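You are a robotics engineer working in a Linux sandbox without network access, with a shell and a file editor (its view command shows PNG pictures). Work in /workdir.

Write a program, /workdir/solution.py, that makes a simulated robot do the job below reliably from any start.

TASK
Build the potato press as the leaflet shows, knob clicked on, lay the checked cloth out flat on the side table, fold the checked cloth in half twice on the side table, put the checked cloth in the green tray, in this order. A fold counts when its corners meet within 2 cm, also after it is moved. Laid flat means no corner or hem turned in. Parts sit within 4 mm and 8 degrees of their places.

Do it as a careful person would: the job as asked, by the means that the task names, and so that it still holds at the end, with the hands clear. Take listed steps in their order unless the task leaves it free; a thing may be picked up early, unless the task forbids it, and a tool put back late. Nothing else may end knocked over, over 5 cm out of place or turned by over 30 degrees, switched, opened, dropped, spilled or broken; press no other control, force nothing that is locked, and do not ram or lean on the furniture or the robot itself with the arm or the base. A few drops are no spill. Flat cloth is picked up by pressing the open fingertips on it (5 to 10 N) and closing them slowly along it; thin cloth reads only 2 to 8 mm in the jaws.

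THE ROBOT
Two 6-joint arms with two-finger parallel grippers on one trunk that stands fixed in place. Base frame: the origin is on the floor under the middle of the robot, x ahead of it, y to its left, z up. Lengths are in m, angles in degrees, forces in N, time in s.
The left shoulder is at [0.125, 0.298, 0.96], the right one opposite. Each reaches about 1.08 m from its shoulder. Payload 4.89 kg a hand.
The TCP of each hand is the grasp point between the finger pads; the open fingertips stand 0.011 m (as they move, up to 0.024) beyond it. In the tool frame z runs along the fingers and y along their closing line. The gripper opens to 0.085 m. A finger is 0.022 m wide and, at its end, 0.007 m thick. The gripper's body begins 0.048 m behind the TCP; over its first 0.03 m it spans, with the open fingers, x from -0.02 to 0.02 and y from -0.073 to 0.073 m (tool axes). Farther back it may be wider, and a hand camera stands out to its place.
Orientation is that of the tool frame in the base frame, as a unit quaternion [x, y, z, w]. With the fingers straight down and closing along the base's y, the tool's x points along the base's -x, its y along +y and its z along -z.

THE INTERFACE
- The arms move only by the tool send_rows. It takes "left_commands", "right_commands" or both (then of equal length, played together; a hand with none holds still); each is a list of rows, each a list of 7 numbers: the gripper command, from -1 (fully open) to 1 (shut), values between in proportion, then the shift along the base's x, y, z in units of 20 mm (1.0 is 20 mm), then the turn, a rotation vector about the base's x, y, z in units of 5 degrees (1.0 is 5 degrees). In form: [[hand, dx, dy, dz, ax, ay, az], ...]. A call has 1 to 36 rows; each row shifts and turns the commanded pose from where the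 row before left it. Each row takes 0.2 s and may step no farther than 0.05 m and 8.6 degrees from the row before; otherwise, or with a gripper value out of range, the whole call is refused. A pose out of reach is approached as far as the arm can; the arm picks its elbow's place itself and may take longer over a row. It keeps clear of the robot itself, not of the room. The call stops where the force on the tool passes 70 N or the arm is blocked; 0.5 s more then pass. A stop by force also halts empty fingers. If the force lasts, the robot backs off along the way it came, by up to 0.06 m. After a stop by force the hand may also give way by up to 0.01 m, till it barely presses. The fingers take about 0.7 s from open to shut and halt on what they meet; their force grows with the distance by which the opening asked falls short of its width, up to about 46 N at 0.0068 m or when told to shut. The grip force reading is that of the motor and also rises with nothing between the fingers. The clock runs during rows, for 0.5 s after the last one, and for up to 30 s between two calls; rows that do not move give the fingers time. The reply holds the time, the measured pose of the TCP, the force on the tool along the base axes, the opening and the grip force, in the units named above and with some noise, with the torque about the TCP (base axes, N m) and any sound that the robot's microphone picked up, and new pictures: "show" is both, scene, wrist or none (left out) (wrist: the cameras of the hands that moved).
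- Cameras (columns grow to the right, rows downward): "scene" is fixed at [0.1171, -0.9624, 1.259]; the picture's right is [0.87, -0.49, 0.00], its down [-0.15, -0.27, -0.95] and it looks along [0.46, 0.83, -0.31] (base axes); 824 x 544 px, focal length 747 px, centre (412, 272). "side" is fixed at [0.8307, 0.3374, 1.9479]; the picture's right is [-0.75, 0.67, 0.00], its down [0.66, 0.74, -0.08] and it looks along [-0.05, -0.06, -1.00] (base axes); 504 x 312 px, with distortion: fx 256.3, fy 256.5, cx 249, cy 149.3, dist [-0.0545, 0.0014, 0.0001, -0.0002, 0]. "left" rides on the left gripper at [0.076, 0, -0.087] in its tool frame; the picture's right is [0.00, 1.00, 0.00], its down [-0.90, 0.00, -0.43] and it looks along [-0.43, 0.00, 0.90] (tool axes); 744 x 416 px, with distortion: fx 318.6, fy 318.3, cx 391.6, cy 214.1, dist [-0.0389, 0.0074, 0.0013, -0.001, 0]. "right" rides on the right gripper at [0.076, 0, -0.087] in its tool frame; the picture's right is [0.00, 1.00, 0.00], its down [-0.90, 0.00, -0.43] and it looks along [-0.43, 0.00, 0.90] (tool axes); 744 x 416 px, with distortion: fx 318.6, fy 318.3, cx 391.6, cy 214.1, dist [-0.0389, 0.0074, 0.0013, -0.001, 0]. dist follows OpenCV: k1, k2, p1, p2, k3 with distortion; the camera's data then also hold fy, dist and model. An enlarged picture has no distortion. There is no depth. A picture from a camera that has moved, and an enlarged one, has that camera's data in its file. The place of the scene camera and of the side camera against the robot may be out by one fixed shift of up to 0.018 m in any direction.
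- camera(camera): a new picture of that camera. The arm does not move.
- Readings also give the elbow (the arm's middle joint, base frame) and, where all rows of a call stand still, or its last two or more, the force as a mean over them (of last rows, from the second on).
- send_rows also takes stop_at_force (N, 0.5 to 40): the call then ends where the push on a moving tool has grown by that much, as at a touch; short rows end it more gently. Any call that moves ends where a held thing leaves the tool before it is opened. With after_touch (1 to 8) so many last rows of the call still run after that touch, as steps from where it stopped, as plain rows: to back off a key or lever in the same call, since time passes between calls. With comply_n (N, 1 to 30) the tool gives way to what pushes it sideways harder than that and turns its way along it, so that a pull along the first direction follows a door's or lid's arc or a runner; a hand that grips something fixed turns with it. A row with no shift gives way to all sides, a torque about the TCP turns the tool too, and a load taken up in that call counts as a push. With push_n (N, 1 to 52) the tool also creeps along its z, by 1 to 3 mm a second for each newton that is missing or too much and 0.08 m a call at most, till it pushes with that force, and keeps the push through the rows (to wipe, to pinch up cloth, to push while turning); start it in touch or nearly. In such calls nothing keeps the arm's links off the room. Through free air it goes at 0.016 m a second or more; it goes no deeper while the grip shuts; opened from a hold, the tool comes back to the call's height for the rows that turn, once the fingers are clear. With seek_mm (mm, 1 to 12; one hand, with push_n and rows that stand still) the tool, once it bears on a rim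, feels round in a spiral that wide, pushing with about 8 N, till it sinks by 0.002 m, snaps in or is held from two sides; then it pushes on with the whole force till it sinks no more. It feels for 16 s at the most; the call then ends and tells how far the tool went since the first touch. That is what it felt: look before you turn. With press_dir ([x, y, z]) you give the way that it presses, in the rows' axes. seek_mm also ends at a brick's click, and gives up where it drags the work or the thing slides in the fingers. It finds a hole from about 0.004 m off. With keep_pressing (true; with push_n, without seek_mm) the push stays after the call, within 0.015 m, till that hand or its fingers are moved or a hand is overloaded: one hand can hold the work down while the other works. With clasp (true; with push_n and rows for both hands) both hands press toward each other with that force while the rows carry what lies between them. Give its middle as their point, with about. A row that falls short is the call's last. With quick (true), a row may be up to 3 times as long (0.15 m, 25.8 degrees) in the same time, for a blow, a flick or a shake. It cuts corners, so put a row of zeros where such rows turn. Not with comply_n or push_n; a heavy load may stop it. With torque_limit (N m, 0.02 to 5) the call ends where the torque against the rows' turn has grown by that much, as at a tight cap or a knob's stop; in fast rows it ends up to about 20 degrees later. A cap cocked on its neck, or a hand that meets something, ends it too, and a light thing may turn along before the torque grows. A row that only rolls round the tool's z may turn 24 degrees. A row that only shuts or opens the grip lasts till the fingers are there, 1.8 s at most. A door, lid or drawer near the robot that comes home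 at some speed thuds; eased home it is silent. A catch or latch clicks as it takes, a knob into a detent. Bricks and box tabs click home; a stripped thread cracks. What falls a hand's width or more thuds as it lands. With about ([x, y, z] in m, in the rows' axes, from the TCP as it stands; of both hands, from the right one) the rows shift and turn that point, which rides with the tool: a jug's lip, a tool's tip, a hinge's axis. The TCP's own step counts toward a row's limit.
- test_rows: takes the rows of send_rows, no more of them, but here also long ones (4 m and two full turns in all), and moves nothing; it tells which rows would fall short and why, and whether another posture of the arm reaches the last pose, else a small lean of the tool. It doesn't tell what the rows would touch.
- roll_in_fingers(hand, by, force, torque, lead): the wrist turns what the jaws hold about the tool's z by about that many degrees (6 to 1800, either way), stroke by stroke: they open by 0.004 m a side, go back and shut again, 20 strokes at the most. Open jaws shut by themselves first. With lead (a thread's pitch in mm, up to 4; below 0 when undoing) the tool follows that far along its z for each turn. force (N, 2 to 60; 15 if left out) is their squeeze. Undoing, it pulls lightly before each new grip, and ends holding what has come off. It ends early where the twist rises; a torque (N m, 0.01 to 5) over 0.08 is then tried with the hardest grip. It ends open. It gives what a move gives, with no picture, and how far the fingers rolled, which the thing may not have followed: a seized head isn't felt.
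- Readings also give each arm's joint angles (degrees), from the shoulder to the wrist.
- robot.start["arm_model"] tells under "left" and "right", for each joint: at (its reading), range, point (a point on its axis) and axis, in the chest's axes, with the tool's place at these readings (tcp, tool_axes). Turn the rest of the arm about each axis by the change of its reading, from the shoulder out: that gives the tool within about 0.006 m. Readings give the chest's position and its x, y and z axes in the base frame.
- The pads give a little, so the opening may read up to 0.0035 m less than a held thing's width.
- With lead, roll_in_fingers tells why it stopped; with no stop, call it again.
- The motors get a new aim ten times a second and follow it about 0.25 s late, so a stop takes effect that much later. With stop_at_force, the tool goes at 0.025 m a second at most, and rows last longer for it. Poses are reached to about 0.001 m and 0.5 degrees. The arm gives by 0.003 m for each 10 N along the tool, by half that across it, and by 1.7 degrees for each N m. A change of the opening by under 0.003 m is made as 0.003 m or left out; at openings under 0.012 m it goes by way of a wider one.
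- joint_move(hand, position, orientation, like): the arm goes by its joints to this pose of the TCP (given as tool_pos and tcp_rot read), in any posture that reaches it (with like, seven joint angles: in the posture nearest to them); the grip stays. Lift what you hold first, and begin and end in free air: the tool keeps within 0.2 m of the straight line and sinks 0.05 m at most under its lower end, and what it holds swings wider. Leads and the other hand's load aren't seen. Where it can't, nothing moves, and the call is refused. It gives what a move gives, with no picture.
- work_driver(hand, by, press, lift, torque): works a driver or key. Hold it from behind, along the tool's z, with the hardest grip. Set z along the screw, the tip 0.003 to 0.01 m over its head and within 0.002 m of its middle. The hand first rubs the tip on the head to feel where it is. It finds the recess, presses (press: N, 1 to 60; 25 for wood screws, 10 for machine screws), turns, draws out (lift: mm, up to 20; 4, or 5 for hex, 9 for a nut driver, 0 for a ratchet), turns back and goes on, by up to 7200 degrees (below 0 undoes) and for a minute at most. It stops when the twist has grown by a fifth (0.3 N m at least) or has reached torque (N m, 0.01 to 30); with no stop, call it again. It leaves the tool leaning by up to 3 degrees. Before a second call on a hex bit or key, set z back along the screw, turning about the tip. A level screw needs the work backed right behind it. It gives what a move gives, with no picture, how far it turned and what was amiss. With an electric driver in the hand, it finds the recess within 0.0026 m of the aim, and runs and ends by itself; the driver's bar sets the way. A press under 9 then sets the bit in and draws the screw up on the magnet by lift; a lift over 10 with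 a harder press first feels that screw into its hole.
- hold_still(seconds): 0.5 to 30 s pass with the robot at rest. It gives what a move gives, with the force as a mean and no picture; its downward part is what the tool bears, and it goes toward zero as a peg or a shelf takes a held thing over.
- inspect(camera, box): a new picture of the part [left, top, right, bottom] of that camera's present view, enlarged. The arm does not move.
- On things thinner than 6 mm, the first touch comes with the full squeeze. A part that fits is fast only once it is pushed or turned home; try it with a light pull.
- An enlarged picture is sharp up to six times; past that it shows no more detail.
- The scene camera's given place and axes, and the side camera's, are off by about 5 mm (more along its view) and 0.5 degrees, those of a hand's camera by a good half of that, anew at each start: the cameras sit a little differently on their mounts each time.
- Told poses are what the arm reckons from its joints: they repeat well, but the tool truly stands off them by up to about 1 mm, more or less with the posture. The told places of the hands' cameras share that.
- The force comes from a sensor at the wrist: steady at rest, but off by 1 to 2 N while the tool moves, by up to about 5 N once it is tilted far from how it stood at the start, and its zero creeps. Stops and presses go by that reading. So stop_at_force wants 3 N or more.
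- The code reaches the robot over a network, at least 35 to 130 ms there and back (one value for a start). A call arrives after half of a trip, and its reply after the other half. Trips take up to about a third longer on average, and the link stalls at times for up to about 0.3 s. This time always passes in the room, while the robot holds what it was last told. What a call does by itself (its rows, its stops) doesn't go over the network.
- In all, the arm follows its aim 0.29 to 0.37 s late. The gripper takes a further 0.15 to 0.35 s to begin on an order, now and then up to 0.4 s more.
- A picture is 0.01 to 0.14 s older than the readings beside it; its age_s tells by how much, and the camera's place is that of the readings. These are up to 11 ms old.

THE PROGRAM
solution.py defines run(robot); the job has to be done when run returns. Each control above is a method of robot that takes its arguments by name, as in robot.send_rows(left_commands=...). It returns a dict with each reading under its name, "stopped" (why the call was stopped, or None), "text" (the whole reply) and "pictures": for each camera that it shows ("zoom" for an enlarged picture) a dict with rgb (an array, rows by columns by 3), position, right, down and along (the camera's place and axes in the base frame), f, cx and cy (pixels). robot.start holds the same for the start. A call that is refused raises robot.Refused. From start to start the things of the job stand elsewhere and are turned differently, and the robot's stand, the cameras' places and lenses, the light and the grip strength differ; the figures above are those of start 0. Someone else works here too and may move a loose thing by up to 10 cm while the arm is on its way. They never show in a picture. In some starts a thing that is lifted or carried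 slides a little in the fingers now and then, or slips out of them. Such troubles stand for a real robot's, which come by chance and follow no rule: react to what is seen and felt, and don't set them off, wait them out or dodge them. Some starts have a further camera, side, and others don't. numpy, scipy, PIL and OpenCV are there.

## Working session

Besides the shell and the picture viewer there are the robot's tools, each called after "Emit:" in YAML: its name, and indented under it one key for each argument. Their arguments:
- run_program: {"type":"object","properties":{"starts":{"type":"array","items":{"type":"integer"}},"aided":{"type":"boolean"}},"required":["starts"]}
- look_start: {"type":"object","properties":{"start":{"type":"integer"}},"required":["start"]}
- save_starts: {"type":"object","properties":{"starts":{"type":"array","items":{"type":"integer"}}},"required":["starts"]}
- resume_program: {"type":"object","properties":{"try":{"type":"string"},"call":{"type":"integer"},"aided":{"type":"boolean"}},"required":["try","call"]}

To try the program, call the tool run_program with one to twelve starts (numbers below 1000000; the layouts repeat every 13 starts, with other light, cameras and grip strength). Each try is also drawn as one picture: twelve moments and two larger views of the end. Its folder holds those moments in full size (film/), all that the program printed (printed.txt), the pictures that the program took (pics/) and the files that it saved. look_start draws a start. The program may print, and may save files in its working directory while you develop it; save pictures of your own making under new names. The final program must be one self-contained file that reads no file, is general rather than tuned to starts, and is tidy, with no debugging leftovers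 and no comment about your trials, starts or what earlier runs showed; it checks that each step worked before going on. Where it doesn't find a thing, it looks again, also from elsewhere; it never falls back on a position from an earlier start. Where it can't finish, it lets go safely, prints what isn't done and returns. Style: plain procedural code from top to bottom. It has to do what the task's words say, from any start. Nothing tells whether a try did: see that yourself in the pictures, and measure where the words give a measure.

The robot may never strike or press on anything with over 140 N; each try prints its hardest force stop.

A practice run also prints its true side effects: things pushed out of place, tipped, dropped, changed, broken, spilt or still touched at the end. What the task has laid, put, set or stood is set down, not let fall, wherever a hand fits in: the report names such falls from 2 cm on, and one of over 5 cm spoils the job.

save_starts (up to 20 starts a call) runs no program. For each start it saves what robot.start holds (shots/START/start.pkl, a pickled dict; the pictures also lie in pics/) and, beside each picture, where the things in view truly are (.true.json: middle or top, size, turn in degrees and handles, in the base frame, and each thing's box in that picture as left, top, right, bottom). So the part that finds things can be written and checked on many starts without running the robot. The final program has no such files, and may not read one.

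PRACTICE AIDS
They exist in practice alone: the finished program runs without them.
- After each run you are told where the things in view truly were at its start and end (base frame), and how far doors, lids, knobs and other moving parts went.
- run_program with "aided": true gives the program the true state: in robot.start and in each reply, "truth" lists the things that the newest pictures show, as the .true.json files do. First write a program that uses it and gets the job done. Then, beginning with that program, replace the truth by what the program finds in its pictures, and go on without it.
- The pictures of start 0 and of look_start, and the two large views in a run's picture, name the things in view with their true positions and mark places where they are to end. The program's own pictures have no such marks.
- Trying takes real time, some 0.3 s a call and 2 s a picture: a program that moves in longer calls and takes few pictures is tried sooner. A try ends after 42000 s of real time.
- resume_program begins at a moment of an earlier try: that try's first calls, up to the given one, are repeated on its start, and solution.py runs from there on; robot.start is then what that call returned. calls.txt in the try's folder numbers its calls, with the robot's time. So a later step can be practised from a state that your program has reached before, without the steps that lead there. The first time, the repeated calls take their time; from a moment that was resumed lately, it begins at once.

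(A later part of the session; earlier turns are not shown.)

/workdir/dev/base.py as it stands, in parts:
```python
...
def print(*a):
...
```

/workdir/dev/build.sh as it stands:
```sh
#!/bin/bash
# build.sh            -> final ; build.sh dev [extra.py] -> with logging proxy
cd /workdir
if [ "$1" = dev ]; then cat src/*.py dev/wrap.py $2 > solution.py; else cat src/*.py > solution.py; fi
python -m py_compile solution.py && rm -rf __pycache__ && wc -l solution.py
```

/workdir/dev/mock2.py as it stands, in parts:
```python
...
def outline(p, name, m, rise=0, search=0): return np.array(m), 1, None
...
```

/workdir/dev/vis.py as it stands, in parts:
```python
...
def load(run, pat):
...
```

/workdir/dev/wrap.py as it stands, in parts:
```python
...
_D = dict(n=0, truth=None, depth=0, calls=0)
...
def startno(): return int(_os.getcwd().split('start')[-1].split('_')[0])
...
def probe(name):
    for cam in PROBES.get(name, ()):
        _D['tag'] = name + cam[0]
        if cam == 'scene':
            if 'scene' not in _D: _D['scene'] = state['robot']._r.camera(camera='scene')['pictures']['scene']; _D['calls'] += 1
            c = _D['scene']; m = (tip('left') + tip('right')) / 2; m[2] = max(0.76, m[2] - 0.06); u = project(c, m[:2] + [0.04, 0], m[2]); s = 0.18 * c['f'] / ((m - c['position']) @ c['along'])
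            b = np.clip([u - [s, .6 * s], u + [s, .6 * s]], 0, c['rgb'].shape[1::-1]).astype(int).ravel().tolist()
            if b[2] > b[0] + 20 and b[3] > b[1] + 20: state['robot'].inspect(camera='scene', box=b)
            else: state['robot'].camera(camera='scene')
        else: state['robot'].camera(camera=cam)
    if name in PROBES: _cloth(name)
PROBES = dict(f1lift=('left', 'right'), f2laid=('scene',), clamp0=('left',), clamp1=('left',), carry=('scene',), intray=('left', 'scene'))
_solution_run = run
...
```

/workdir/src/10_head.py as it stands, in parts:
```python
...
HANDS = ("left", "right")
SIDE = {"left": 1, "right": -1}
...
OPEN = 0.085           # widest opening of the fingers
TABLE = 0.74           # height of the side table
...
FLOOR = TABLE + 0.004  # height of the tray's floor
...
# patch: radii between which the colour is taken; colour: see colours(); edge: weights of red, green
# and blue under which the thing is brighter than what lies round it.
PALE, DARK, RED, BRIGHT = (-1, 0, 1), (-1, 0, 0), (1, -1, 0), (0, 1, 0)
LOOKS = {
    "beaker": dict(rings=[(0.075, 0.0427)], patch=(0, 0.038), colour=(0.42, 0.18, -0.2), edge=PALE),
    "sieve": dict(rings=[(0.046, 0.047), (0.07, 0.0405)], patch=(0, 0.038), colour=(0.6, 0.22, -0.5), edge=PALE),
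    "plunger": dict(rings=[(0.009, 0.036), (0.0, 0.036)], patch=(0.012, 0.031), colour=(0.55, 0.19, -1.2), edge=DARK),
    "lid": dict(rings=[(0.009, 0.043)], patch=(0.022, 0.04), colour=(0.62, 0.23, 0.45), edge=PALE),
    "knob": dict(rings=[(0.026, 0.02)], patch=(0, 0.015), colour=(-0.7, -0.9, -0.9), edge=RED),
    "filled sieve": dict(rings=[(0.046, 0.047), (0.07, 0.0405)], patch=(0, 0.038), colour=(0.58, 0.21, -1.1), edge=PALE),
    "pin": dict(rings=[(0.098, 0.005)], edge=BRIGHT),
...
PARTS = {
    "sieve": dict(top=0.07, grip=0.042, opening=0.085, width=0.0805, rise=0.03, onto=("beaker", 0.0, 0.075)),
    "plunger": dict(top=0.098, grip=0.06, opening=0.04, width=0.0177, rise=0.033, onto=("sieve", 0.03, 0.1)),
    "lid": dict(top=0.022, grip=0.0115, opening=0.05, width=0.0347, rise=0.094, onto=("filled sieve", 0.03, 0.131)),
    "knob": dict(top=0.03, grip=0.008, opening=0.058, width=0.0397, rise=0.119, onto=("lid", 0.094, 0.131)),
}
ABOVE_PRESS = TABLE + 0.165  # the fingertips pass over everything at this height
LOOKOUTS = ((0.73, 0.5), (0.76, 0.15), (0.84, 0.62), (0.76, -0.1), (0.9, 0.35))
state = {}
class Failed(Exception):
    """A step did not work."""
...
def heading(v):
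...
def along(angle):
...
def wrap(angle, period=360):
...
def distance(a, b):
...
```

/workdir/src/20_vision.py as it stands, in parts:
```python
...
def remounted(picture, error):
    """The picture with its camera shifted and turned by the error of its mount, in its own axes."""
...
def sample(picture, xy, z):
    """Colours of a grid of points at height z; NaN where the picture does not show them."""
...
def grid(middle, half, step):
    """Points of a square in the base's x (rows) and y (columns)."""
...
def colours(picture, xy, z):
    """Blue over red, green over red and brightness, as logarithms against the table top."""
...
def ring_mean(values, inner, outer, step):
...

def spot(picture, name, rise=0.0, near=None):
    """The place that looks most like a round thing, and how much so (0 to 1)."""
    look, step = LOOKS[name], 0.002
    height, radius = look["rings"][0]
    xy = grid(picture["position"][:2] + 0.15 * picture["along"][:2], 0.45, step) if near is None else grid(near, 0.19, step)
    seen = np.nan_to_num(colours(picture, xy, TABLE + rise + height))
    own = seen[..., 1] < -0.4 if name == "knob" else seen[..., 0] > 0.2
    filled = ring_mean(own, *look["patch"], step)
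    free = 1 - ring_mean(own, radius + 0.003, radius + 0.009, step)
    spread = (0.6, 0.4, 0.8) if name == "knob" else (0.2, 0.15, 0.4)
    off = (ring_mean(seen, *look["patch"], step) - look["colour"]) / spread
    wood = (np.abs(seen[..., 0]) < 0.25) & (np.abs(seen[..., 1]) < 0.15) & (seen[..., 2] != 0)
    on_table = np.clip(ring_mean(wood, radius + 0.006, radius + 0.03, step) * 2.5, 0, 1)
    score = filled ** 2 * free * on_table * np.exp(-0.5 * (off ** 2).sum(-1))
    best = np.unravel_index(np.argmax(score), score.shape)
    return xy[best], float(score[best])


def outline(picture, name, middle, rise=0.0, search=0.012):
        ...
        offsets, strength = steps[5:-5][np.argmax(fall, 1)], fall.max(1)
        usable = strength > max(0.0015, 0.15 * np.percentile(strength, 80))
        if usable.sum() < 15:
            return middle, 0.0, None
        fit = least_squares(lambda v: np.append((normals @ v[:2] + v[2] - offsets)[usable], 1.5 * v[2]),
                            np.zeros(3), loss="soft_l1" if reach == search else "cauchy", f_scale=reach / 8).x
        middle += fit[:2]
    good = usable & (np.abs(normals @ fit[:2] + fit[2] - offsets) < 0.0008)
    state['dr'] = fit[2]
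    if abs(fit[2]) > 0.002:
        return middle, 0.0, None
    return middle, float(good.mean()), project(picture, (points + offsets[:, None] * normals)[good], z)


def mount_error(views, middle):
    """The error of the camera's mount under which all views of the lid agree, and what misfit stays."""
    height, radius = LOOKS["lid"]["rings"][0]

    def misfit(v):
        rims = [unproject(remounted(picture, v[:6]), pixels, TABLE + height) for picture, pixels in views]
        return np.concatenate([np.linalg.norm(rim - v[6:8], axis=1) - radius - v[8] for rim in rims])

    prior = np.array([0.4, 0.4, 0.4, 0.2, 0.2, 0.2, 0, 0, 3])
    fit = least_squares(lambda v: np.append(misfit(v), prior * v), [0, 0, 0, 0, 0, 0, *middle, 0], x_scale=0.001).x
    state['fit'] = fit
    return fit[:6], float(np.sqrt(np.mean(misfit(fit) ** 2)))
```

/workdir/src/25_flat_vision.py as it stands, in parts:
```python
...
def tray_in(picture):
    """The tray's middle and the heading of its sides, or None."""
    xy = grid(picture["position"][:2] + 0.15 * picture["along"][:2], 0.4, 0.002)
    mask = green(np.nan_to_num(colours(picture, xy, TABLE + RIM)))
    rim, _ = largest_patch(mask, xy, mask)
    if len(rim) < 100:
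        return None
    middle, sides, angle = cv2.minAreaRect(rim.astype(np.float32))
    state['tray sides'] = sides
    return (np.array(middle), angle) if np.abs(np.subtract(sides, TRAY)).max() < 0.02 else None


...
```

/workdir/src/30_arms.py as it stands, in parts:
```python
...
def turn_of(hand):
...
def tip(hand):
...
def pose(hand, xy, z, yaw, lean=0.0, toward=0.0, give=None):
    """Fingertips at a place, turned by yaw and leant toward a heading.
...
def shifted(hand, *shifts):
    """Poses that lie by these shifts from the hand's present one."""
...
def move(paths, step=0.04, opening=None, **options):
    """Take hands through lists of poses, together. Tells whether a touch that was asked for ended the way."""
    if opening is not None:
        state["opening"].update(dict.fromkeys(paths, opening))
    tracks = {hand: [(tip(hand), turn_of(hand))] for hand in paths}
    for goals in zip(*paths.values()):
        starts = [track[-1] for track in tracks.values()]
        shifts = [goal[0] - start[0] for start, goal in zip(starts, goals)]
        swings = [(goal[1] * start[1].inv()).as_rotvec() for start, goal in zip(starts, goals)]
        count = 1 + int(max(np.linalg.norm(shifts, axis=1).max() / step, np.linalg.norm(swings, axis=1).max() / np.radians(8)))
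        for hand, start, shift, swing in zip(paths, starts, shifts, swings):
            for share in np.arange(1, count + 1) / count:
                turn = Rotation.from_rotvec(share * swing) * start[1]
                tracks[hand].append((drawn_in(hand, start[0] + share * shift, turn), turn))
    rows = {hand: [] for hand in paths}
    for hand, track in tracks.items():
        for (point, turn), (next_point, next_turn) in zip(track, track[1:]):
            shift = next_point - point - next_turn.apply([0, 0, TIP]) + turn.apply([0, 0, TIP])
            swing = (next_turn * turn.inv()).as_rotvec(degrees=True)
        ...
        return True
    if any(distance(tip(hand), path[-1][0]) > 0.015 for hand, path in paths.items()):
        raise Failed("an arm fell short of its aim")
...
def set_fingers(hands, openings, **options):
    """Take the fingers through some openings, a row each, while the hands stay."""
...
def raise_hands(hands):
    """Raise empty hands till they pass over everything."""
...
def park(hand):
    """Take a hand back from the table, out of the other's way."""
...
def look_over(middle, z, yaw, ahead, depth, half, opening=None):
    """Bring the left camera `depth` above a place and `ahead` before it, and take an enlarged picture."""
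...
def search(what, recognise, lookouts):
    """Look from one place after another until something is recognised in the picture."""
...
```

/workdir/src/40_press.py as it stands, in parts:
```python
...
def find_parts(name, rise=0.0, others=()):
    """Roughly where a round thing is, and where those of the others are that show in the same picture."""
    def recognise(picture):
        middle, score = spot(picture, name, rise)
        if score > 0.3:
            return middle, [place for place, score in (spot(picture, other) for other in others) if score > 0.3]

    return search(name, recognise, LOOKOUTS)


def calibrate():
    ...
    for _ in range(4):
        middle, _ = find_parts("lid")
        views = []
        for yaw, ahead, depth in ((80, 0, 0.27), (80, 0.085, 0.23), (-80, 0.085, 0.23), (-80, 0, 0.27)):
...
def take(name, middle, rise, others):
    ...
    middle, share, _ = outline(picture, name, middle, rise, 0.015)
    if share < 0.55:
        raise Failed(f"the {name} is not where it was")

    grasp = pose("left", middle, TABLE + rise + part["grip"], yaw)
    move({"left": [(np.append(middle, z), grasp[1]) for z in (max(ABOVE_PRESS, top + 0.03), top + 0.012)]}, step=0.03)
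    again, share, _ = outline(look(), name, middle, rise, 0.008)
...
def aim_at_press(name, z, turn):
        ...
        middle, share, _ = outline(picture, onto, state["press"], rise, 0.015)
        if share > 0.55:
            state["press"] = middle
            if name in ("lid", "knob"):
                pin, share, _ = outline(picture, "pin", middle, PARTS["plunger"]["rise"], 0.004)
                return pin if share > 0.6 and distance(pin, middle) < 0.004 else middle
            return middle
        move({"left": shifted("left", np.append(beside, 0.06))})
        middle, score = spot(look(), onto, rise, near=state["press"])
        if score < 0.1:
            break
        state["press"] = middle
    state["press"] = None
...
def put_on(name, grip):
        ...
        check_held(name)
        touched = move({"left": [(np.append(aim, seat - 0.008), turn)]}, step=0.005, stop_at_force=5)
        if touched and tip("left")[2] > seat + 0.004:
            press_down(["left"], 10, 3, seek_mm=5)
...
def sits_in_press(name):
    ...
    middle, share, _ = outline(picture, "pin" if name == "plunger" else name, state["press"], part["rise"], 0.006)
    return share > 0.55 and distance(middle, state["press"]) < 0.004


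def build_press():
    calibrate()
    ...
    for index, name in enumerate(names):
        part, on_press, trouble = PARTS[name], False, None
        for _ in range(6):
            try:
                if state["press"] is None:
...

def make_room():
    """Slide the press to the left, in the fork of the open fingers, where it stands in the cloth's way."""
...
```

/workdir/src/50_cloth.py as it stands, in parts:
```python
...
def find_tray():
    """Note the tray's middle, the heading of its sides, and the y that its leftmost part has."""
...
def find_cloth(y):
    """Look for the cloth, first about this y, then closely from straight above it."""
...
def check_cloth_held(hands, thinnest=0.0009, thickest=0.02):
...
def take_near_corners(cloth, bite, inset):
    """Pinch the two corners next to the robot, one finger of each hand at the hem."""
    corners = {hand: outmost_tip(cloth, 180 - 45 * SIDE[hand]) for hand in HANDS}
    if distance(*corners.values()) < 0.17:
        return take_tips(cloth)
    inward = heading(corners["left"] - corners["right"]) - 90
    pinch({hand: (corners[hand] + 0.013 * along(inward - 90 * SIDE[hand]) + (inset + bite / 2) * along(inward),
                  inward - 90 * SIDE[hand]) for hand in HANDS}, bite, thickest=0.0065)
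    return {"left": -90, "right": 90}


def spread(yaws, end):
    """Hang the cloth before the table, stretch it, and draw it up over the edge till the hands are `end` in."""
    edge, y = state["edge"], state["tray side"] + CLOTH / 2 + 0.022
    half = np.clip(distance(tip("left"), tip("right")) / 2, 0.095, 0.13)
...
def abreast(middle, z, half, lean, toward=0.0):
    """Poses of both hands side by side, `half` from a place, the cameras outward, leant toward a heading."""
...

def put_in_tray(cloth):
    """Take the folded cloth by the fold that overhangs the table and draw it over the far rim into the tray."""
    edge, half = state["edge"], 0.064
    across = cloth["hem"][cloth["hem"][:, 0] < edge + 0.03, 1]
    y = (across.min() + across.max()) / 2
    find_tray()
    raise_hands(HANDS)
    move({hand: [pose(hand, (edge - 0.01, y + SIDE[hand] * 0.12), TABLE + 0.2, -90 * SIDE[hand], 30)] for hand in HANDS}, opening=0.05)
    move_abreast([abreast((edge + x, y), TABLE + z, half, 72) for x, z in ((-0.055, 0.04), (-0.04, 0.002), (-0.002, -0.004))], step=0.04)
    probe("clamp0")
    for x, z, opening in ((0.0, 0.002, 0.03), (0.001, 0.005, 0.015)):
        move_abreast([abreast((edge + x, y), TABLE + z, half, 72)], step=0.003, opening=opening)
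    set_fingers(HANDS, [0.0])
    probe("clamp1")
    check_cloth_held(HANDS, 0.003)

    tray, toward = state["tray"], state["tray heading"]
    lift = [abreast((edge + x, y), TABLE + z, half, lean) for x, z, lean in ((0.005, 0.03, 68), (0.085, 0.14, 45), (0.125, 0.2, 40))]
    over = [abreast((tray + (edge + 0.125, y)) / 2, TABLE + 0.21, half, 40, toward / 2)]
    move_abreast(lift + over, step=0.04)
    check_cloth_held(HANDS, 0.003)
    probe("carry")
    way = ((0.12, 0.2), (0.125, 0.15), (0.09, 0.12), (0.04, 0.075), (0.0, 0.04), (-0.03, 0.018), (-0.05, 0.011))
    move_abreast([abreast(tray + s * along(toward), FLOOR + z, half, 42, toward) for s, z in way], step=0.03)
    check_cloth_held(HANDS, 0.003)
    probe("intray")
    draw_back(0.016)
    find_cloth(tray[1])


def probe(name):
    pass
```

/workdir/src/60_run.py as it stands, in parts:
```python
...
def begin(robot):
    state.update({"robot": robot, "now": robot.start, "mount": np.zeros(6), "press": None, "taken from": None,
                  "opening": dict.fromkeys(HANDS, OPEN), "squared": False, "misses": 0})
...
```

View /workdir/start0/pics/000_scene.png

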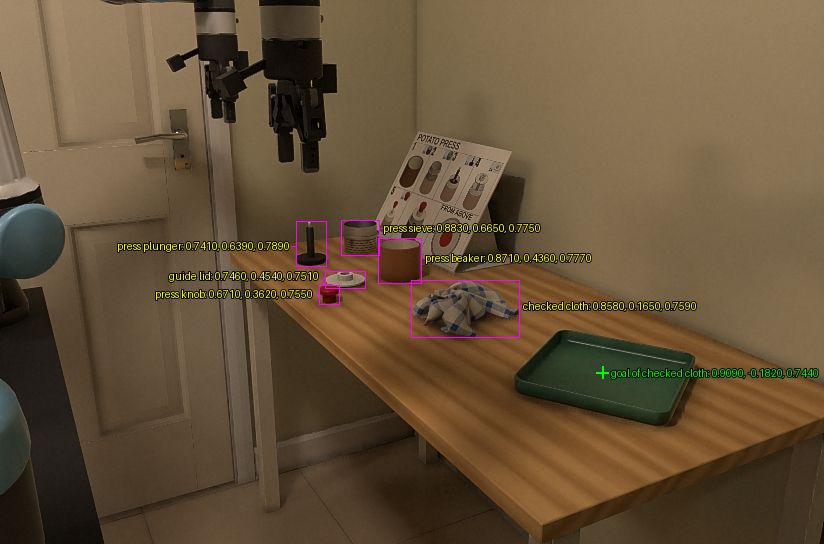

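```bash
cd /workdir && ls runs | tail -14; grep -n -A12 "click" runs/013_start52/log.txt | tail -30; cat dev/mock2.py
```

```text
012_start8
012_start9
013_start52
013_start53
013_start54
013_start55
013_start56
013_start57
013_start58
013_start59
013_start60
013_start61
013_start62
013_start63
130:  116.0 #82 set_fingers/press_down/click 10 l [875,437,866] F[-4,-2,34] w39.6  ODD ['heard: snap']
131:OK click [] 1.0
132-OK put_on ['knob'] 
133-  118.4 #83 set_fingers/let_go/build_press 1 l [875,437,866] F[0,0,0] w55.9  
134-  119.5 #84 let_go/build_press/experiment 2 l [875,438,887] F[0,0,0] w55.7  
135-  120.4 #85 set_fingers/let_go/put_back 1 l [875,438,887] F[0,0,0] w55.7  
136-  121.4 #86 let_go/put_back/build_press 2 l [875,438,927] F[0,0,-1] w55.7  
137-OK put_back ['knob'] 
138-  124.3 #87 search/find_parts/build_press 11 l [729,500,1129] F[0,0,0] w85.2  
139-  pic 27 findparts-buildpress call 88
140-OK spot ['knob'] ([0.9517, 0.4032], 0.37)
141-  127.1 #89 look_over/take/build_press 9 l [970,372,905] F[0,0,-1] w58.3  
142-  pic 28 take-buildpressZ call 90
143-OK outline ['knob'] ([0.9645, 0.4073], 0.12)
"""dry run of the whole program: kinematics only, perception patched"""
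import sys, pickle, json, numpy as np, os, glob
sys.path.insert(0,'/workdir/dev')
from vis import start
exec(''.join(open(f).read() for f in sorted(glob.glob('/workdir/src/*.py'))))
class Robot:
    class Refused(Exception): pass
    def __init__(s, n):
        s.start, s.T = start(n); s.r = dict(s.start, stopped=None, text='snap'); s.calls = 0; s.worst = {}
    def send_rows(s, left_commands=None, right_commands=None, **kw):
        r = s.r = dict(s.r, stopped=None); s.calls += 1
        f = sys._getframe(1); who = []
        while f: who.append(f.f_code.co_name); f = f.f_back
        who = [w for w in who if w not in ('send', 'move', 'move_abreast', 'set_fingers')]
        if left_commands and right_commands: assert len(left_commands) == len(right_commands)
        for h, rows in (('left', left_commands), ('right', right_commands)):
            if not rows: continue
            assert 1 <= len(rows) <= 36; json.dumps(rows)
            p = np.array(r[h + '_tool_pos']); R = Rotation.from_quat(r[h + '_tcp_rot'])
            for w in rows:
                assert -1 <= w[0] <= 1 and np.linalg.norm(w[1:4]) * .02 <= .05 + 1e-9 and np.linalg.norm(w[4:]) * 5 <= 8.6, w
                p = p + np.array(w[1:4]) * .02; R = Rotation.from_rotvec(np.array(w[4:]) * 5, degrees=True) * R
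                sl = spare_reach(h, p + R.apply([0, 0, TIP]), R); lean = np.degrees(np.arccos(min(1, -R.apply([0, 0, 1])[2])))
                k = (who[0], h[0]); o = s.worst.get(k, (1, 0)); s.worst[k] = (min(o[0], sl), max(o[1], lean))
            if who[0] == 'put_on' and 'stop_at_force' in kw: p[2] += 0.008; r['stopped'] = 'asked'
            r[h + '_tool_pos'] = p.tolist(); r[h + '_tcp_rot'] = R.as_quat().tolist()
            held = PARTS[s.part]['width'] if 'build_press' in who else 0.004
            r[h + '_grip_width'] = max(held, (1 - rows[-1][0]) * .0425)
        r['clock'] += 0.5 + 0.2 * len(left_commands or right_commands)
        return r
    def camera(s, camera): return dict(s.r, pictures={camera: s.start['pictures'][camera]})
    def inspect(s, camera, box):
        assert box[0] < box[2] and box[1] < box[3], box; json.dumps(box)
        return dict(s.r, pictures={'zoom': s.start['pictures'][camera]})
NM=dict(beaker='press beaker',sieve='press sieve',plunger='press plunger',lid='guide lid',knob='press knob')
def spot(p, name, rise=0, near=None):
    if rise == 0 and name in PARTS and sys._getframe(1).f_code.co_name == 'recognise': R.part = name
    return np.array(R.T[NM.get(name, 'press beaker') if rise == 0 else 'press beaker']['centre'][:2]), 1
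def outline(p, name, m, rise=0, search=0): return np.array(m), 1, None
def mount_error(v, m): return np.zeros(6), 0
def front_edge(p): return 0.594
def tray_in(p): t = R.T['cloth tray']; return np.array(t['top'][:2]), t['yaw']
def poly(P):
    P = np.array(P); hem = np.concatenate([np.linspace(a, b, 300) for a, b in zip(P, np.roll(P, -1, 0))])
    return dict(hem=hem, cover=np.full(len(hem), .25), area=cv2.contourArea(P.astype(np.float32)), middle=P.mean(0))
def box(x, y, a, b): return poly([(x, y), (x, y + b), (x + a, y + b), (x + a, y)])
def cloth_in(p, z=0):
    f = sys._getframe(1); who = []
    while f: who.append(f.f_code.co_name); f = f.f_back
    s = state['tray side']
    if 'fold_once' in who: return box(0.615, s + 0.04, 0.34, 0.17)
    if 'fold_again' in who: return box(0.575, s + 0.055, 0.168, 0.17)
    if 'put_in_tray' in who: return box(*(state['tray'] - 0.085), 0.17, 0.17)
    R.looks += 1
    if R.looks <= 2:
        C = np.array(R.T['checked cloth']['own_corners'])[:, :2]
        if distance(C[0], C[3]) < 0.18: C[3] += 0.11 * along(70)
        return poly(C)
    return box(0.617, s + 0.022, 0.333, 0.333)
for n in (map(int, sys.argv[1:]) if sys.argv[1:] else range(13)):
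    R = Robot(n); R.looks = 0; R.part = 'lid'; state.clear(); run(R)
    print(n, 'calls', R.calls, 't %.0f' % R.r['clock'], 'side %.3f' % state['tray side'], 'hd', state['tray heading'], ' '.join('%s.%s:%d/%d' % (k[0], k[1], v[0] * 1000, v[1]) for k, v in R.worst.items() if v[0] < 0.004 or (v[1] > 3 and k[0] in ('take', 'put_on', 'aim_at_press', 'pinch', 'look_over'))))
```

```bash
cd /workdir && python - <<'EOF'
import re
def sub(f, a, b):
    s = open(f).read(); assert s.count(a) == 1, (f, a, s.count(a)); open(f, 'w').write(s.replace(a, b))
sub('src/20_vision.py', '''    wood = (np.abs(seen[..., 0]) < 0.25) & (np.abs(seen[..., 1]) < 0.15) & (seen[..., 2] != 0)
    on_table = np.clip(ring_mean(wood, radius + 0.006, radius + 0.03, step) * 2.5, 0, 1)
''', '''    wood = (np.abs(colours(picture, xy, TABLE)[..., :2]) < (0.25, 0.15)).all(-1)
    on_table = np.clip(ring_mean(wood, radius + 0.006, radius + 0.03, step) * (2.5 + 25 * rise), 0, 1)
''')
sub('src/20_vision.py', "    state['dr'] = fit[2]\n", "")
sub('src/20_vision.py', "    state['fit'] = fit\n", "")
sub('src/25_flat_vision.py', "    state['tray sides'] = sides\n", "")
sub('src/30_arms.py', "> 0.015 for hand, path in paths.items()):", "> 0.028 for hand, path in paths.items()):")
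EOF
cat dev/lib.py; ls runs/013_start63/*.pkl | head -60; cat > dev/t11.py <<'EOF'
import sys, glob, pickle; sys.path.insert(0,'/workdir/dev')
from lib import *
NM=dict(beaker='press beaker',sieve='press sieve',plunger='press plunger',lid='guide lid',knob='press knob')
res={}
for f in sorted(glob.glob('/workdir/runs/013_*/p*findparts*.pkl')):
    p=pickle.load(open(f,'rb')); T={t['name']:t for t in p['truth']}
    q=remounted(p,p['mount'])
    if 'press beaker' not in T: continue
    B=np.array(T['press beaker']['centre'])
    inp=[n for n in PARTS if NM[n] in T and distance(T[NM[n]]['centre'][:2],B[:2])<0.01]
    stage=[('beaker',0),('sieve',.03),('filled sieve',.03),('lid',.094),('lid',.094)][len(inp)]
    m,s=spot(q,*stage); res.setdefault((stage[0],len(inp),distance(m,B[:2])<0.015),[]).append(round(s,2))
    for n in PARTS:
        m,s=spot(q,n); ok=NM[n] in T and distance(m,T[NM[n]]['centre'][:2])<0.015 and n not in inp
        res.setdefault((n,'table',ok),[]).append(round(s,2))
for k,v in sorted(res.items(),key=str): print(k,len(v),sorted(v)[:6] if k[2] else sorted(v)[-6:])
EOF
python dev/t11.py
```

```text
import sys,glob; sys.path.insert(0,'/workdir/dev')
from vis import load,tr,bgr,tile,rect,bright,pickle,os
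exec(''.join(open(f).read() for f in sorted(glob.glob('/workdir/src/*.py'))))
def arr(p): return dict(p, **{k:np.array(p[k],float) for k in ('position','right','down','along')})
runs/013_start63/p001_begin-experiment.pkl
runs/013_start63/p002_findparts-calibrate.pkl
runs/013_start63/p003_calibrate-buildpressZ.pkl
runs/013_start63/p004_calibrate-buildpressZ.pkl
runs/013_start63/p005_calibrate-buildpressZ.pkl
runs/013_start63/p006_calibrate-buildpressZ.pkl
runs/013_start63/p007_findparts-buildpress.pkl
runs/013_start63/p008_findparts-buildpress.pkl
runs/013_start63/p009_take-buildpressZ.pkl
runs/013_start63/p010_take-buildpress.pkl
runs/013_start63/p011_aimatpress-putonZ.pkl
runs/013_start63/p012_sitsinpress-buildpressZ.pkl
runs/013_start63/p013_findparts-buildpress.pkl
runs/013_start63/p014_take-buildpressZ.pkl
runs/013_start63/p015_take-buildpress.pkl
runs/013_start63/p016_aimatpress-putonZ.pkl
runs/013_start63/p017_sitsinpress-buildpressZ.pkl
runs/013_start63/p018_findparts-buildpress.pkl
runs/013_start63/p019_take-buildpressZ.pkl
runs/013_start63/p020_take-buildpress.pkl
runs/013_start63/p021_aimatpress-putonZ.pkl
runs/013_start63/p022_aimatpress-puton.pkl
runs/013_start63/p023_findparts-buildpress.pkl
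runs/013_start63/p024_findparts-buildpress.pkl
runs/013_start63/p025_take-buildpressZ.pkl
runs/013_start63/p026_take-buildpress.pkl
runs/013_start63/p027_aimatpress-putonZ.pkl
runs/013_start63/p028_sitsinpress-buildpressZ.pkl
runs/013_start63/p029_findparts-buildpress.pkl
runs/013_start63/p030_take-buildpressZ.pkl
runs/013_start63/p031_take-buildpress.pkl
runs/013_start63/p032_aimatpress-putonZ.pkl
runs/013_start63/p033_findparts-buildpress.pkl
runs/013_start63/p034_take-buildpressZ.pkl
runs/013_start63/p035_findparts-buildpress.pkl
runs/013_start63/p036_take-buildpressZ.pkl
runs/013_start63/p037_findparts-buildpress.pkl
runs/013_start63/p038_take-buildpressZ.pkl
runs/013_start63/p039_findparts-buildpress.pkl
runs/013_start63/p040_take-buildpressZ.pkl
runs/013_start63/p041_findparts-buildpress.pkl
runs/013_start63/p042_take-buildpressZ.pkl
('beaker', 0, True) 37 [0.57, 0.58, 0.59, 0.62, 0.62, 0.63]
('filled sieve', 2, False) 11 [0.4, 0.4, 0.41, 0.42, 0.42, 0.43]
('filled sieve', 2, True) 3 [0.36, 0.37, 0.38]
('knob', 'table', False) 90 [0.48, 0.49, 0.49, 0.49, 0.5, 0.5]
('knob', 'table', True) 75 [0.86, 0.86, 0.86, 0.87, 0.88, 0.88]
('lid', 'table', False) 102 [0.41, 0.46, 0.47, 0.47, 0.47, 0.47]
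('lid', 'table', True) 63 [0.9, 0.91, 0.91, 0.92, 0.92, 0.92]
('lid', 3, True) 12 [0.44, 0.45, 0.5, 0.54, 0.6, 0.62]
('lid', 4, False) 90 [0.36, 0.37, 0.37, 0.37, 0.37, 0.38]
('plunger', 'table', False) 116 [0.44, 0.44, 0.44, 0.45, 0.45, 0.54]
('plunger', 'table', True) 49 [0.71, 0.71, 0.71, 0.8, 0.83, 0.84]
('sieve', 'table', False) 128 [0.59, 0.61, 0.61, 0.61, 0.61, 0.62]
('sieve', 'table', True) 37 [0.63, 0.67, 0.68, 0.68, 0.69, 0.69]
('sieve', 1, True) 12 [0.56, 0.63, 0.69, 0.69, 0.71, 0.71]
```

```bash
cd /workdir && git status 2>/dev/null | head -3; cat > dev/t12.py <<'EOF'
import sys, glob, pickle; sys.path.insert(0,'/workdir/dev')
from lib import *
NM=dict(beaker='press beaker',sieve='press sieve',plunger='press plunger',lid='guide lid',knob='press knob')
seen_=0; tiles=[]
for f in sorted(glob.glob('/workdir/runs/013_*/p*findparts*.pkl')):
    p=pickle.load(open(f,'rb')); T={t['name']:t for t in p['truth']}
    q=remounted(p,p['mount'])
    if 'press beaker' not in T: continue
    B=np.array(T['press beaker']['centre'])
    inp=[n for n in PARTS if NM[n] in T and distance(T[NM[n]]['centre'][:2],B[:2])<0.01]
    if len(inp)==2:
        name,rise='filled sieve',.03
        look=LOOKS[name]; h,r=look['rings'][0]; xy=grid(B[:2],0.1,0.002); s=np.nan_to_num(colours(q,xy,TABLE+rise+h)); own=s[...,0]>0.2
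        m,sc=spot(q,name,rise)
        print(f[-45:],ring_mean(s,*look['patch'],.002)[50,50].round(2),ring_mean(own,*look['patch'],.002)[50,50].round(2),1-ring_mean(own,r+.003,r+.009,.002)[50,50].round(2),m.round(2),round(sc,2),B[:2])
        tiles.append(np.nan_to_num(sample(q,xy,TABLE+rise+h)).astype(np.uint8))
im=np.hstack([cv2.resize(t,None,fx=1.2,fy=1.2) for t in tiles[:12]]); cv2.imwrite('m.png',cv2.convertScaleAbs(im[...,::-1],alpha=1.5))
EOF
python dev/t12.py
```

```text
uns/013_start52/p018_findparts-buildpress.pkl [ 0.49  0.16 -1.85] 1.0 0.82 [1.   0.28] 0.41 [0.871 0.436]
uns/013_start53/p021_findparts-buildpress.pkl [ 0.45  0.15 -1.83] 0.96 0.9 [1.13 0.14] 0.36 [0.868 0.509]
uns/013_start54/p018_findparts-buildpress.pkl [ 0.47  0.16 -1.77] 0.95 0.84000003 [1.13 0.12] 0.32 [0.781 0.367]
uns/013_start55/p018_findparts-buildpress.pkl [ 0.44  0.15 -1.78] 0.91 0.92 [1.02 0.27] 0.4 [0.817 0.53 ]
uns/013_start56/p018_findparts-buildpress.pkl [ 0.47  0.17 -1.87] 0.99 0.97 [1.01 0.28] 0.42 [0.766 0.409]
uns/013_start57/p018_findparts-buildpress.pkl [ 0.43  0.15 -1.72] 0.85 0.97 [1.   0.27] 0.4 [0.765 0.416]
uns/013_start58/p018_findparts-buildpress.pkl [ 0.46  0.14 -1.86] 0.98 0.96 [1.   0.27] 0.4 [0.797 0.457]
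uns/013_start59/p018_findparts-buildpress.pkl [ 0.47  0.18 -1.72] 0.99 0.81 [1.01 0.27] 0.43 [0.867 0.447]
uns/013_start60/p018_findparts-buildpress.pkl [ 0.43  0.15 -1.64] 0.94 0.69 [1.   0.27] 0.4 [0.9   0.451]
uns/013_start61/p018_findparts-buildpress.pkl [ 0.43  0.14 -1.66] 0.91 0.73 [1.01 0.27] 0.42 [0.878 0.494]
uns/013_start62/p018_findparts-buildpress.pkl [ 0.49  0.18 -1.8 ] 1.0 0.76 [1.13 0.14] 0.34 [0.886 0.443]
uns/013_start63/p018_findparts-buildpress.pkl [ 0.46  0.15 -1.61] 0.96 0.75 [0.67 0.31] 0.38 [0.678 0.304]
uns/013_start63/p023_findparts-buildpress.pkl [ 0.47  0.14 -1.68] 0.97 0.73 [0.67 0.31] 0.36 [0.678 0.304]
uns/013_start63/p024_findparts-buildpress.pkl [ 0.48  0.15 -1.69] 0.97 0.73 [0.67 0.31] 0.37 [0.678 0.304]
```

View /workdir/m.png

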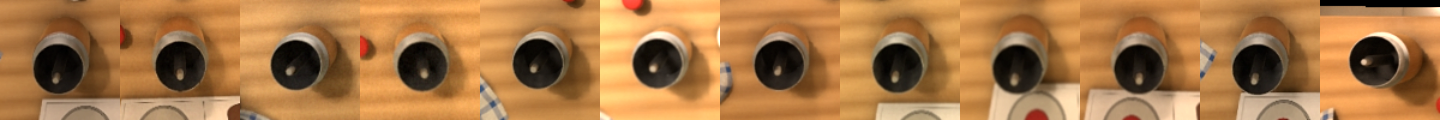

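```bash
cd /workdir && python - <<'EOF'
def sub(f, a, b):
    s = open(f).read(); assert s.count(a) == 1, (f, a, s.count(a)); open(f, 'w').write(s.replace(a, b))
sub('src/10_head.py', "colour=(0.58, 0.21, -1.1)", "colour=(0.46, 0.15, -1.75)")
sub('src/20_vision.py', '''def spot(picture, name, rise=0.0, near=None):
    """The place that looks most like a round thing, and how much so (0 to 1)."""''', '''def spot(picture, name, rise=0.0, near=None, avoid=()):
    """The place that looks most like a round thing, but for those to avoid, and how much so (0 to 1)."""''')
sub('src/20_vision.py', '''    best = np.unravel_index(np.argmax(score), score.shape)
''', '''    for place in avoid:
        score[np.linalg.norm(xy - place, axis=-1) < 0.05] = 0
    best = np.unravel_index(np.argmax(score), score.shape)
''')
f='src/40_press.py'
sub(f, '''    def recognise(picture):
        middle, score = spot(picture, name, rise)
        if score > 0.3:
            return middle, [place for place, score in (spot(picture, other) for other in others) if score > 0.3]

    return search(name, recognise, LOOKOUTS)
''', '''    avoid = state["ruled out"] + ([] if state["press"] is None else [state["press"]])

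    def recognise(picture):
        middle, score = spot(picture, name, rise, avoid=avoid)
        if score > LOOKS[name]["least"] - 2 * rise:
            found = [spot(picture, other, avoid=avoid) for other in others]
            return middle, [place for place, score in found if score > 0.5]

    try:
        return search(name, recognise, LOOKOUTS)
    except Failed:
        state["ruled out"] = []
        raise
''')
sub(f, '''    if share < 0.55:
        raise Failed(f"the {name} is not where it was")

    grasp''', '''    if share < 0.55:
        state["ruled out"].append(middle)
        raise Failed(f"the {name} is not where it was")

    grasp''')
sub(f, '''        if share > 0.55:
            state["press"] = middle
            if name in ("lid", "knob"):
                pin, share, _ = outline(picture, "pin", middle, PARTS["plunger"]["rise"], 0.004)
                return pin if share > 0.6 and distance(pin, middle) < 0.004 else middle
            return middle
''', '''        stayed = state["axis"] is not None and distance(middle, state["axis"]) < 0.003
        if share > (0.35 if stayed else 0.55):
            state["press"] = state["axis"] = state["axis"] if stayed else middle
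            pin, share, _ = outline(picture, "pin", middle, PARTS["plunger"]["rise"], 0.004)
            if name in ("lid", "knob") and share > 0.6 and distance(pin, middle) < 0.004:
                return pin if name == "knob" else (pin + state["axis"]) / 2
            return state["axis"]
''')
sub(f, "        if score < 0.1:\n            break\n", "        if score < 0.2:\n            break\n")
sub(f, '''        touched = move({"left": [(np.append(aim, seat - 0.008), turn)]}, step=0.005, stop_at_force=5)
''', '''        touched = any(move({"left": [(np.append(aim, z), turn)]}, step=0.005, stop_at_force=5) for z in (seat + 0.01, seat - 0.008))
''')
sub(f, '''distance(middle, state["press"]) < 0.004


''', '''distance(middle, state["press"]) < 0.0033


''')
sub(f, '''        part, on_press, trouble = PARTS[name], False, None
        for _ in range(6):''', '''        part, on_press, trouble = PARTS[name], False, None
        state["ruled out"] = []
        for _ in range(8):''')
sub(f, '''        middle, _ = find_parts("lid")
        views = []''', '''        middle, _ = find_parts("lid")
        views = []''')
sub('src/60_run.py', '"press": None, "taken from": None,', '"press": None, "axis": None, "ruled out": [], "taken from": None,')
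s=open('src/10_head.py').read()
import re
for n,l in (("beaker",.4),("sieve",.45),("plunger",.58),("lid",.55),("knob",.62),("filled sieve",.45)):
    s,k=re.subn(r'(    "%s": dict\(rings=.*edge=\w+)\),'%n, r'\1, least=%s),'%l, s); assert k==1
s=s.replace("# and blue under which the thing is brighter than what lies round it.","# and blue under which the thing is brighter than what lies round it; least: the likeness it must have.")
open('src/10_head.py','w').write(s)
EOF
python dev/t11.py; sed -i 's/def spot(p, name, rise=0, near=None)/def spot(p, name, rise=0, near=None, avoid=())/' dev/mock2.py; python dev/mock2.py 0 1 4 8
```

```text
('beaker', 0, True) 37 [0.57, 0.58, 0.59, 0.62, 0.62, 0.63]
('filled sieve', 2, True) 14 [0.63, 0.63, 0.71, 0.73, 0.77, 0.77]
('knob', 'table', False) 90 [0.48, 0.49, 0.49, 0.49, 0.5, 0.5]
('knob', 'table', True) 75 [0.86, 0.86, 0.86, 0.87, 0.88, 0.88]
('lid', 'table', False) 102 [0.41, 0.46, 0.47, 0.47, 0.47, 0.47]
('lid', 'table', True) 63 [0.9, 0.91, 0.91, 0.92, 0.92, 0.92]
('lid', 3, True) 12 [0.44, 0.45, 0.5, 0.54, 0.6, 0.62]
('lid', 4, False) 90 [0.36, 0.37, 0.37, 0.37, 0.37, 0.38]
('plunger', 'table', False) 116 [0.44, 0.44, 0.44, 0.45, 0.45, 0.54]
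('plunger', 'table', True) 49 [0.71, 0.71, 0.71, 0.8, 0.83, 0.84]
('sieve', 'table', False) 128 [0.59, 0.61, 0.61, 0.61, 0.61, 0.62]
('sieve', 'table', True) 37 [0.63, 0.67, 0.68, 0.68, 0.69, 0.69]
('sieve', 1, True) 12 [0.56, 0.63, 0.69, 0.69, 0.71, 0.71]
Not done: the sieve is not in the fingersTraceback (most recent call last):
  File "/workdir/dev/mock2.py", line 62, in <module>
    print(n, 'calls', R.calls, 't %.0f' % R.r['clock'], 'side %.3f' % state['tray side'], 'hd', state['tray heading'], ' '.join('%s.%s:%d/%d' % (k[0], k[1], v[0] * 1000, v[1]) for k, v in R.worst.items() if v[0] < 0.004 or (v[1] > 3 and k[0] in ('take', 'put_on', 'aim_at_press', 'pinch', 'look_over'))))
                                                                      ~~~~~^^^^^^^^^^^^^
KeyError: 'tray side'
```

```bash
cd /workdir && python - <<'EOF'
def sub(f, a, b):
    s = open(f).read(); assert s.count(a) == 1, (f, a, s.count(a)); open(f, 'w').write(s.replace(a, b))
sub('dev/mock2.py', "who = [w for w in who if w not in ('send', 'move', 'move_abreast', 'set_fingers')]", "who = [w for w in who if w not in ('send', 'move', 'move_abreast', 'set_fingers') and w[0] != '<']")
sub('dev/mock2.py', "if who[0] == 'put_on' and 'stop_at_force' in kw: p[2]", "if who[0] == 'put_on' and 'stop_at_force' in kw and (s.__dict__.update(tg=not s.__dict__.get('tg', False)) or not s.tg): p[2]")
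sub('src/40_press.py', '''        if share < 0.55:
            state["press"], _ = find_parts("lid", PARTS["lid"]["rise"])
''', '''        if share < 0.55:
            state["press"] = None
            state["press"], _ = find_parts("knob", PARTS["knob"]["rise"])
''')
sub('dev/t11.py', "('lid',.094),('lid',.094)]", "('lid',.094),('knob',.119)]")
EOF
python dev/t11.py | grep -v table; python dev/mock2.py
```

```text
('beaker', 0, True) 37 [0.57, 0.58, 0.59, 0.62, 0.62, 0.63]
('filled sieve', 2, True) 14 [0.63, 0.63, 0.71, 0.73, 0.77, 0.77]
('knob', 4, False) 22 [0.93, 0.93, 0.93, 0.94, 0.94, 0.94]
('knob', 4, True) 68 [0.73, 0.73, 0.78, 0.79, 0.79, 0.8]
('lid', 3, True) 12 [0.44, 0.45, 0.5, 0.54, 0.6, 0.62]
('sieve', 1, True) 12 [0.56, 0.63, 0.69, 0.69, 0.71, 0.71]
Not done: the sieve is not in the fingersTraceback (most recent call last):
  File "/workdir/dev/mock2.py", line 62, in <module>
    print(n, 'calls', R.calls, 't %.0f' % R.r['clock'], 'side %.3f' % state['tray side'], 'hd', state['tray heading'], ' '.join('%s.%s:%d/%d' % (k[0], k[1], v[0] * 1000, v[1]) for k, v in R.worst.items() if v[0] < 0.004 or (v[1] > 3 and k[0] in ('take', 'put_on', 'aim_at_press', 'pinch', 'look_over'))))
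                                                                      ~~~~~^^^^^^^^^^^^^
KeyError: 'tray side'
```

```bash
cd /workdir && python - <<'EOF'
def sub(f, a, b):
    s = open(f).read(); assert s.count(a) == 1, (f, a, s.count(a)); open(f, 'w').write(s.replace(a, b))
sub('dev/mock2.py', "if rise == 0 and name in PARTS and sys._getframe(1).f_code.co_name == 'recognise': R.part = name", "if rise == 0 and name in PARTS and sys._getframe(1).f_locals.get('name') == name: R.part = name")
s=open('src/40_press.py').read()
i=s.index('def make_room():')
s=s[:i]+'''def find_built_press():
    """Look closely where the finished press stands; if it is not there, search for it by its knob."""
    rise = PARTS["lid"]["rise"]
    for _ in range(4):
        picture = look_over(state["press"], TABLE + rise, -80, 0.02, 0.24, 0.08, OPEN)
        middle, share, _ = outline(picture, "lid", state["press"], rise, 0.02)
        if share > 0.55:
            state["press"] = middle
            return
        state["ruled out"].append(state["press"])
        state["press"], _ = find_parts("knob", PARTS["knob"]["rise"])
    raise Failed("the press is not to be seen")


def make_room():
    """Slide the press to the left, in the fork of the open fingers, where it stands in the cloth's way."""
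    for _ in range(4):
        press, goal = state["press"], state["tray side"] + 0.56
        if press[1] > goal - 0.02:
            return
        way = np.clip(heading((state["edge"] + 0.19 - press[0], goal - press[1])), 80, 100)
        end = press + along(way) * (goal - press[1]) / along(way)[1]

        def fork(behind, z):
            return pose("left", behind, z, way - 180, 45, way)

        raise_hands(["left"])
        move({"left": [fork(press - 0.07 * along(way), ABOVE_PRESS + 0.03)]}, opening=0.06)
        move({"left": [fork(press - 0.07 * along(way), TABLE + z) for z in (0.05, 0.018)]}, step=0.025)
        move({"left": [fork(end - 0.038 * along(way), TABLE + 0.018)]}, step=0.012)
        move({"left": [fork(end - 0.075 * along(way), z) for z in (TABLE + 0.02, ABOVE_PRESS + 0.03)]}, step=0.03)
        move({"left": [pose("left", end - 0.075 * along(way), ABOVE_PRESS + 0.03, -80)]})
        state["press"], state["ruled out"] = end, []
        find_built_press()
    raise Failed("the press stays in the cloth's way")

'''
open('src/40_press.py','w').write(s)
EOF
python dev/mock2.py
```

```text
0 calls 154 t 280 side -0.033 hd 32.0 make_room.l:2/45 pinch.l:14/3 pinch.r:14/15 put_in_tray.l:3/85
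1 calls 148 t 267 side -0.033 hd 25.0 pinch.l:11/5 pinch.r:13/24
2 calls 154 t 280 side -0.026 hd 19.0 pinch.l:11/3 pinch.r:12/28
3 calls 154 t 282 side -0.007 hd -27.0 pinch.r:14/22
4 calls 154 t 284 side 0.063 hd -7.0 pinch.r:12/13
5 calls 154 t 282 side 0.013 hd -9.0 pinch.r:14/5
6 calls 154 t 280 side 0.029 hd 25.0 pinch.r:14/13
7 calls 154 t 285 side 0.063 hd -14.0 look_over.l:18/3 make_room.l:2/45 pinch.r:12/11
8 calls 154 t 282 side -0.020 hd -26.0 make_room.l:2/45 pinch.l:12/3 pinch.r:12/17 put_in_tray.l:2/101
9 calls 154 t 281 side 0.038 hd -4.0 make_room.l:2/45 pinch.r:10/3
10 calls 154 t 282 side 0.041 hd -9.0 look_over.l:20/4 make_room.l:2/45 pinch.r:12/19
11 calls 154 t 287 side 0.046 hd -30.0 pinch.r:13/11
12 calls 146 t 255 side 0.030 hd 21.0 make_room.l:2/45
```

```bash
cd /workdir && python - <<'EOF'
def sub(f, a, b):
    s = open(f).read(); assert s.count(a) == 1, (f, a, s.count(a)); open(f, 'w').write(s.replace(a, b))
f='src/50_cloth.py'
sub(f, '''            for hand in HANDS}


def move_abreast(poses, **options):
    move({hand: [pair[hand] for pair in poses] for hand in HANDS}, **options)


def draw_back(opening):
    """Open the fingers a little and draw both hands back along them."""
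    move({hand: shifted(hand, *[[0, 0, 0.004]] * 3) for hand in HANDS}, opening=opening)
    move({hand: shifted(hand, *np.outer([-0.015, -0.035, -0.08], turn_of(hand).apply([0, 0, 1]))) for hand in HANDS}, step=0.03)
''', '''            for hand in (HANDS if half else ["right"])}


def move_abreast(poses, **options):
    move({hand: [pair[hand] for pair in poses] for hand in poses[0]}, **options)


def draw_back(opening, hands=HANDS):
    """Open the fingers a little and draw the hands back along them."""
    move({hand: shifted(hand, *[[0, 0, 0.004]] * 3) for hand in hands}, opening=opening)
    move({hand: shifted(hand, *np.outer([-0.015, -0.035, -0.08], turn_of(hand).apply([0, 0, 1]))) for hand in hands}, step=0.03)
''')
s=open(f).read()
i=s.index('def put_in_tray(cloth):'); j=s.index('def probe(')
s=s[:i]+'''def put_in_tray(cloth):
    """Take the folded cloth by the fold that overhangs the table and draw it over the far rim into the tray."""
    edge, half = state["edge"], carry_half()
    hands = HANDS if half else ["right"]
    across = cloth["hem"][cloth["hem"][:, 0] < edge + 0.03, 1]
    y = (across.min() + across.max()) / 2
    find_tray()
    if not half:
        park("left")
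    raise_hands(hands)
    move({hand: [pose(hand, (edge - 0.01, y + SIDE[hand] * 1.9 * half), TABLE + 0.2, -90 * SIDE[hand], 30)] for hand in hands}, opening=0.05)
    move_abreast([abreast((edge + x, y), TABLE + z, half, 72) for x, z in ((-0.055, 0.04), (-0.04, 0.002), (-0.002, -0.004))], step=0.04)
    probe("clamp0")
    for x, z, opening in ((0.0, 0.002, 0.03), (0.001, 0.005, 0.015)):
        move_abreast([abreast((edge + x, y), TABLE + z, half, 72)], step=0.003, opening=opening)
    set_fingers(hands, [0.0])
    probe("clamp1")
    check_cloth_held(hands, 0.003)

    tray, toward = state["tray"], state["tray heading"]
    if not half:
        toward = wrap(toward - 15, 90) + 15
    lift = [abreast((edge + x, y), TABLE + z, half, lean) for x, z, lean in ((0.005, 0.03, 68), (0.085, 0.14, 45), (0.125, 0.2, 40))]
    over = [abreast((tray + (edge + 0.125, y)) / 2, TABLE + 0.21, half, 40, toward / 2)]
    move_abreast(lift + over, step=0.04)
    check_cloth_held(hands, 0.003)
    probe("carry")
    way = ((0.12, 0.2), (0.125, 0.15), (0.09, 0.12), (0.04, 0.075), (0.0, 0.04), (-0.03, 0.018), (-0.05, 0.011))
    move_abreast([abreast(tray + s * along(toward), FLOOR + z, half, 42, toward) for s, z in way], step=0.03)
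    check_cloth_held(hands, 0.003)
    probe("intray")
    draw_back(0.016, hands)
    find_cloth(tray[1])


def carry_half():
    return 0.0


'''+s[j:]
open(f,'w').write(s)
sub('dev/wrap.py', "c = _D['scene']; m = (tip('left') + tip('right')) / 2;", "c = _D['scene']; m = np.mean([tip(h) for h in HANDS if state['opening'][h] < 0.06] or [tip('right')], 0);")
sub('dev/wrap.py', "PROBES = dict(f1lift=('left', 'right'), f2laid=('scene',), clamp0=('left',), clamp1=('left',), carry=('scene',), intray=('left', 'scene'))", "PROBES = dict(f1lift=('left', 'right'), f2laid=('right',), clamp0=('right',), clamp1=('right',), carry=('scene',), intray=('right', 'scene'))")
open('dev/x_half.py','w').write('''def carry_half():
    return 0.064 if startno() % 13 in (1, 3, 4, 6, 9, 11) else 0.0
''')
EOF
python dev/mock2.py 0 2 5 7 8 10 12 && dev/build.sh dev dev/x_half.py
```

```text
0 calls 154 t 283 side -0.033 hd 32.0 make_room.l:2/45 pinch.l:14/3 pinch.r:14/15
2 calls 154 t 283 side -0.026 hd 19.0 pinch.l:11/3 pinch.r:12/28
5 calls 154 t 284 side 0.013 hd -9.0 pinch.r:14/5
7 calls 154 t 287 side 0.063 hd -14.0 look_over.l:18/3 make_room.l:2/45 pinch.r:12/11
8 calls 154 t 283 side -0.020 hd -26.0 make_room.l:2/45 pinch.l:12/3 pinch.r:12/17
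10 calls 154 t 284 side 0.041 hd -9.0 look_over.l:20/4 make_room.l:2/45 pinch.r:12/19
12 calls 146 t 259 side 0.030 hd 21.0 make_room.l:2/45
1047 solution.py
```

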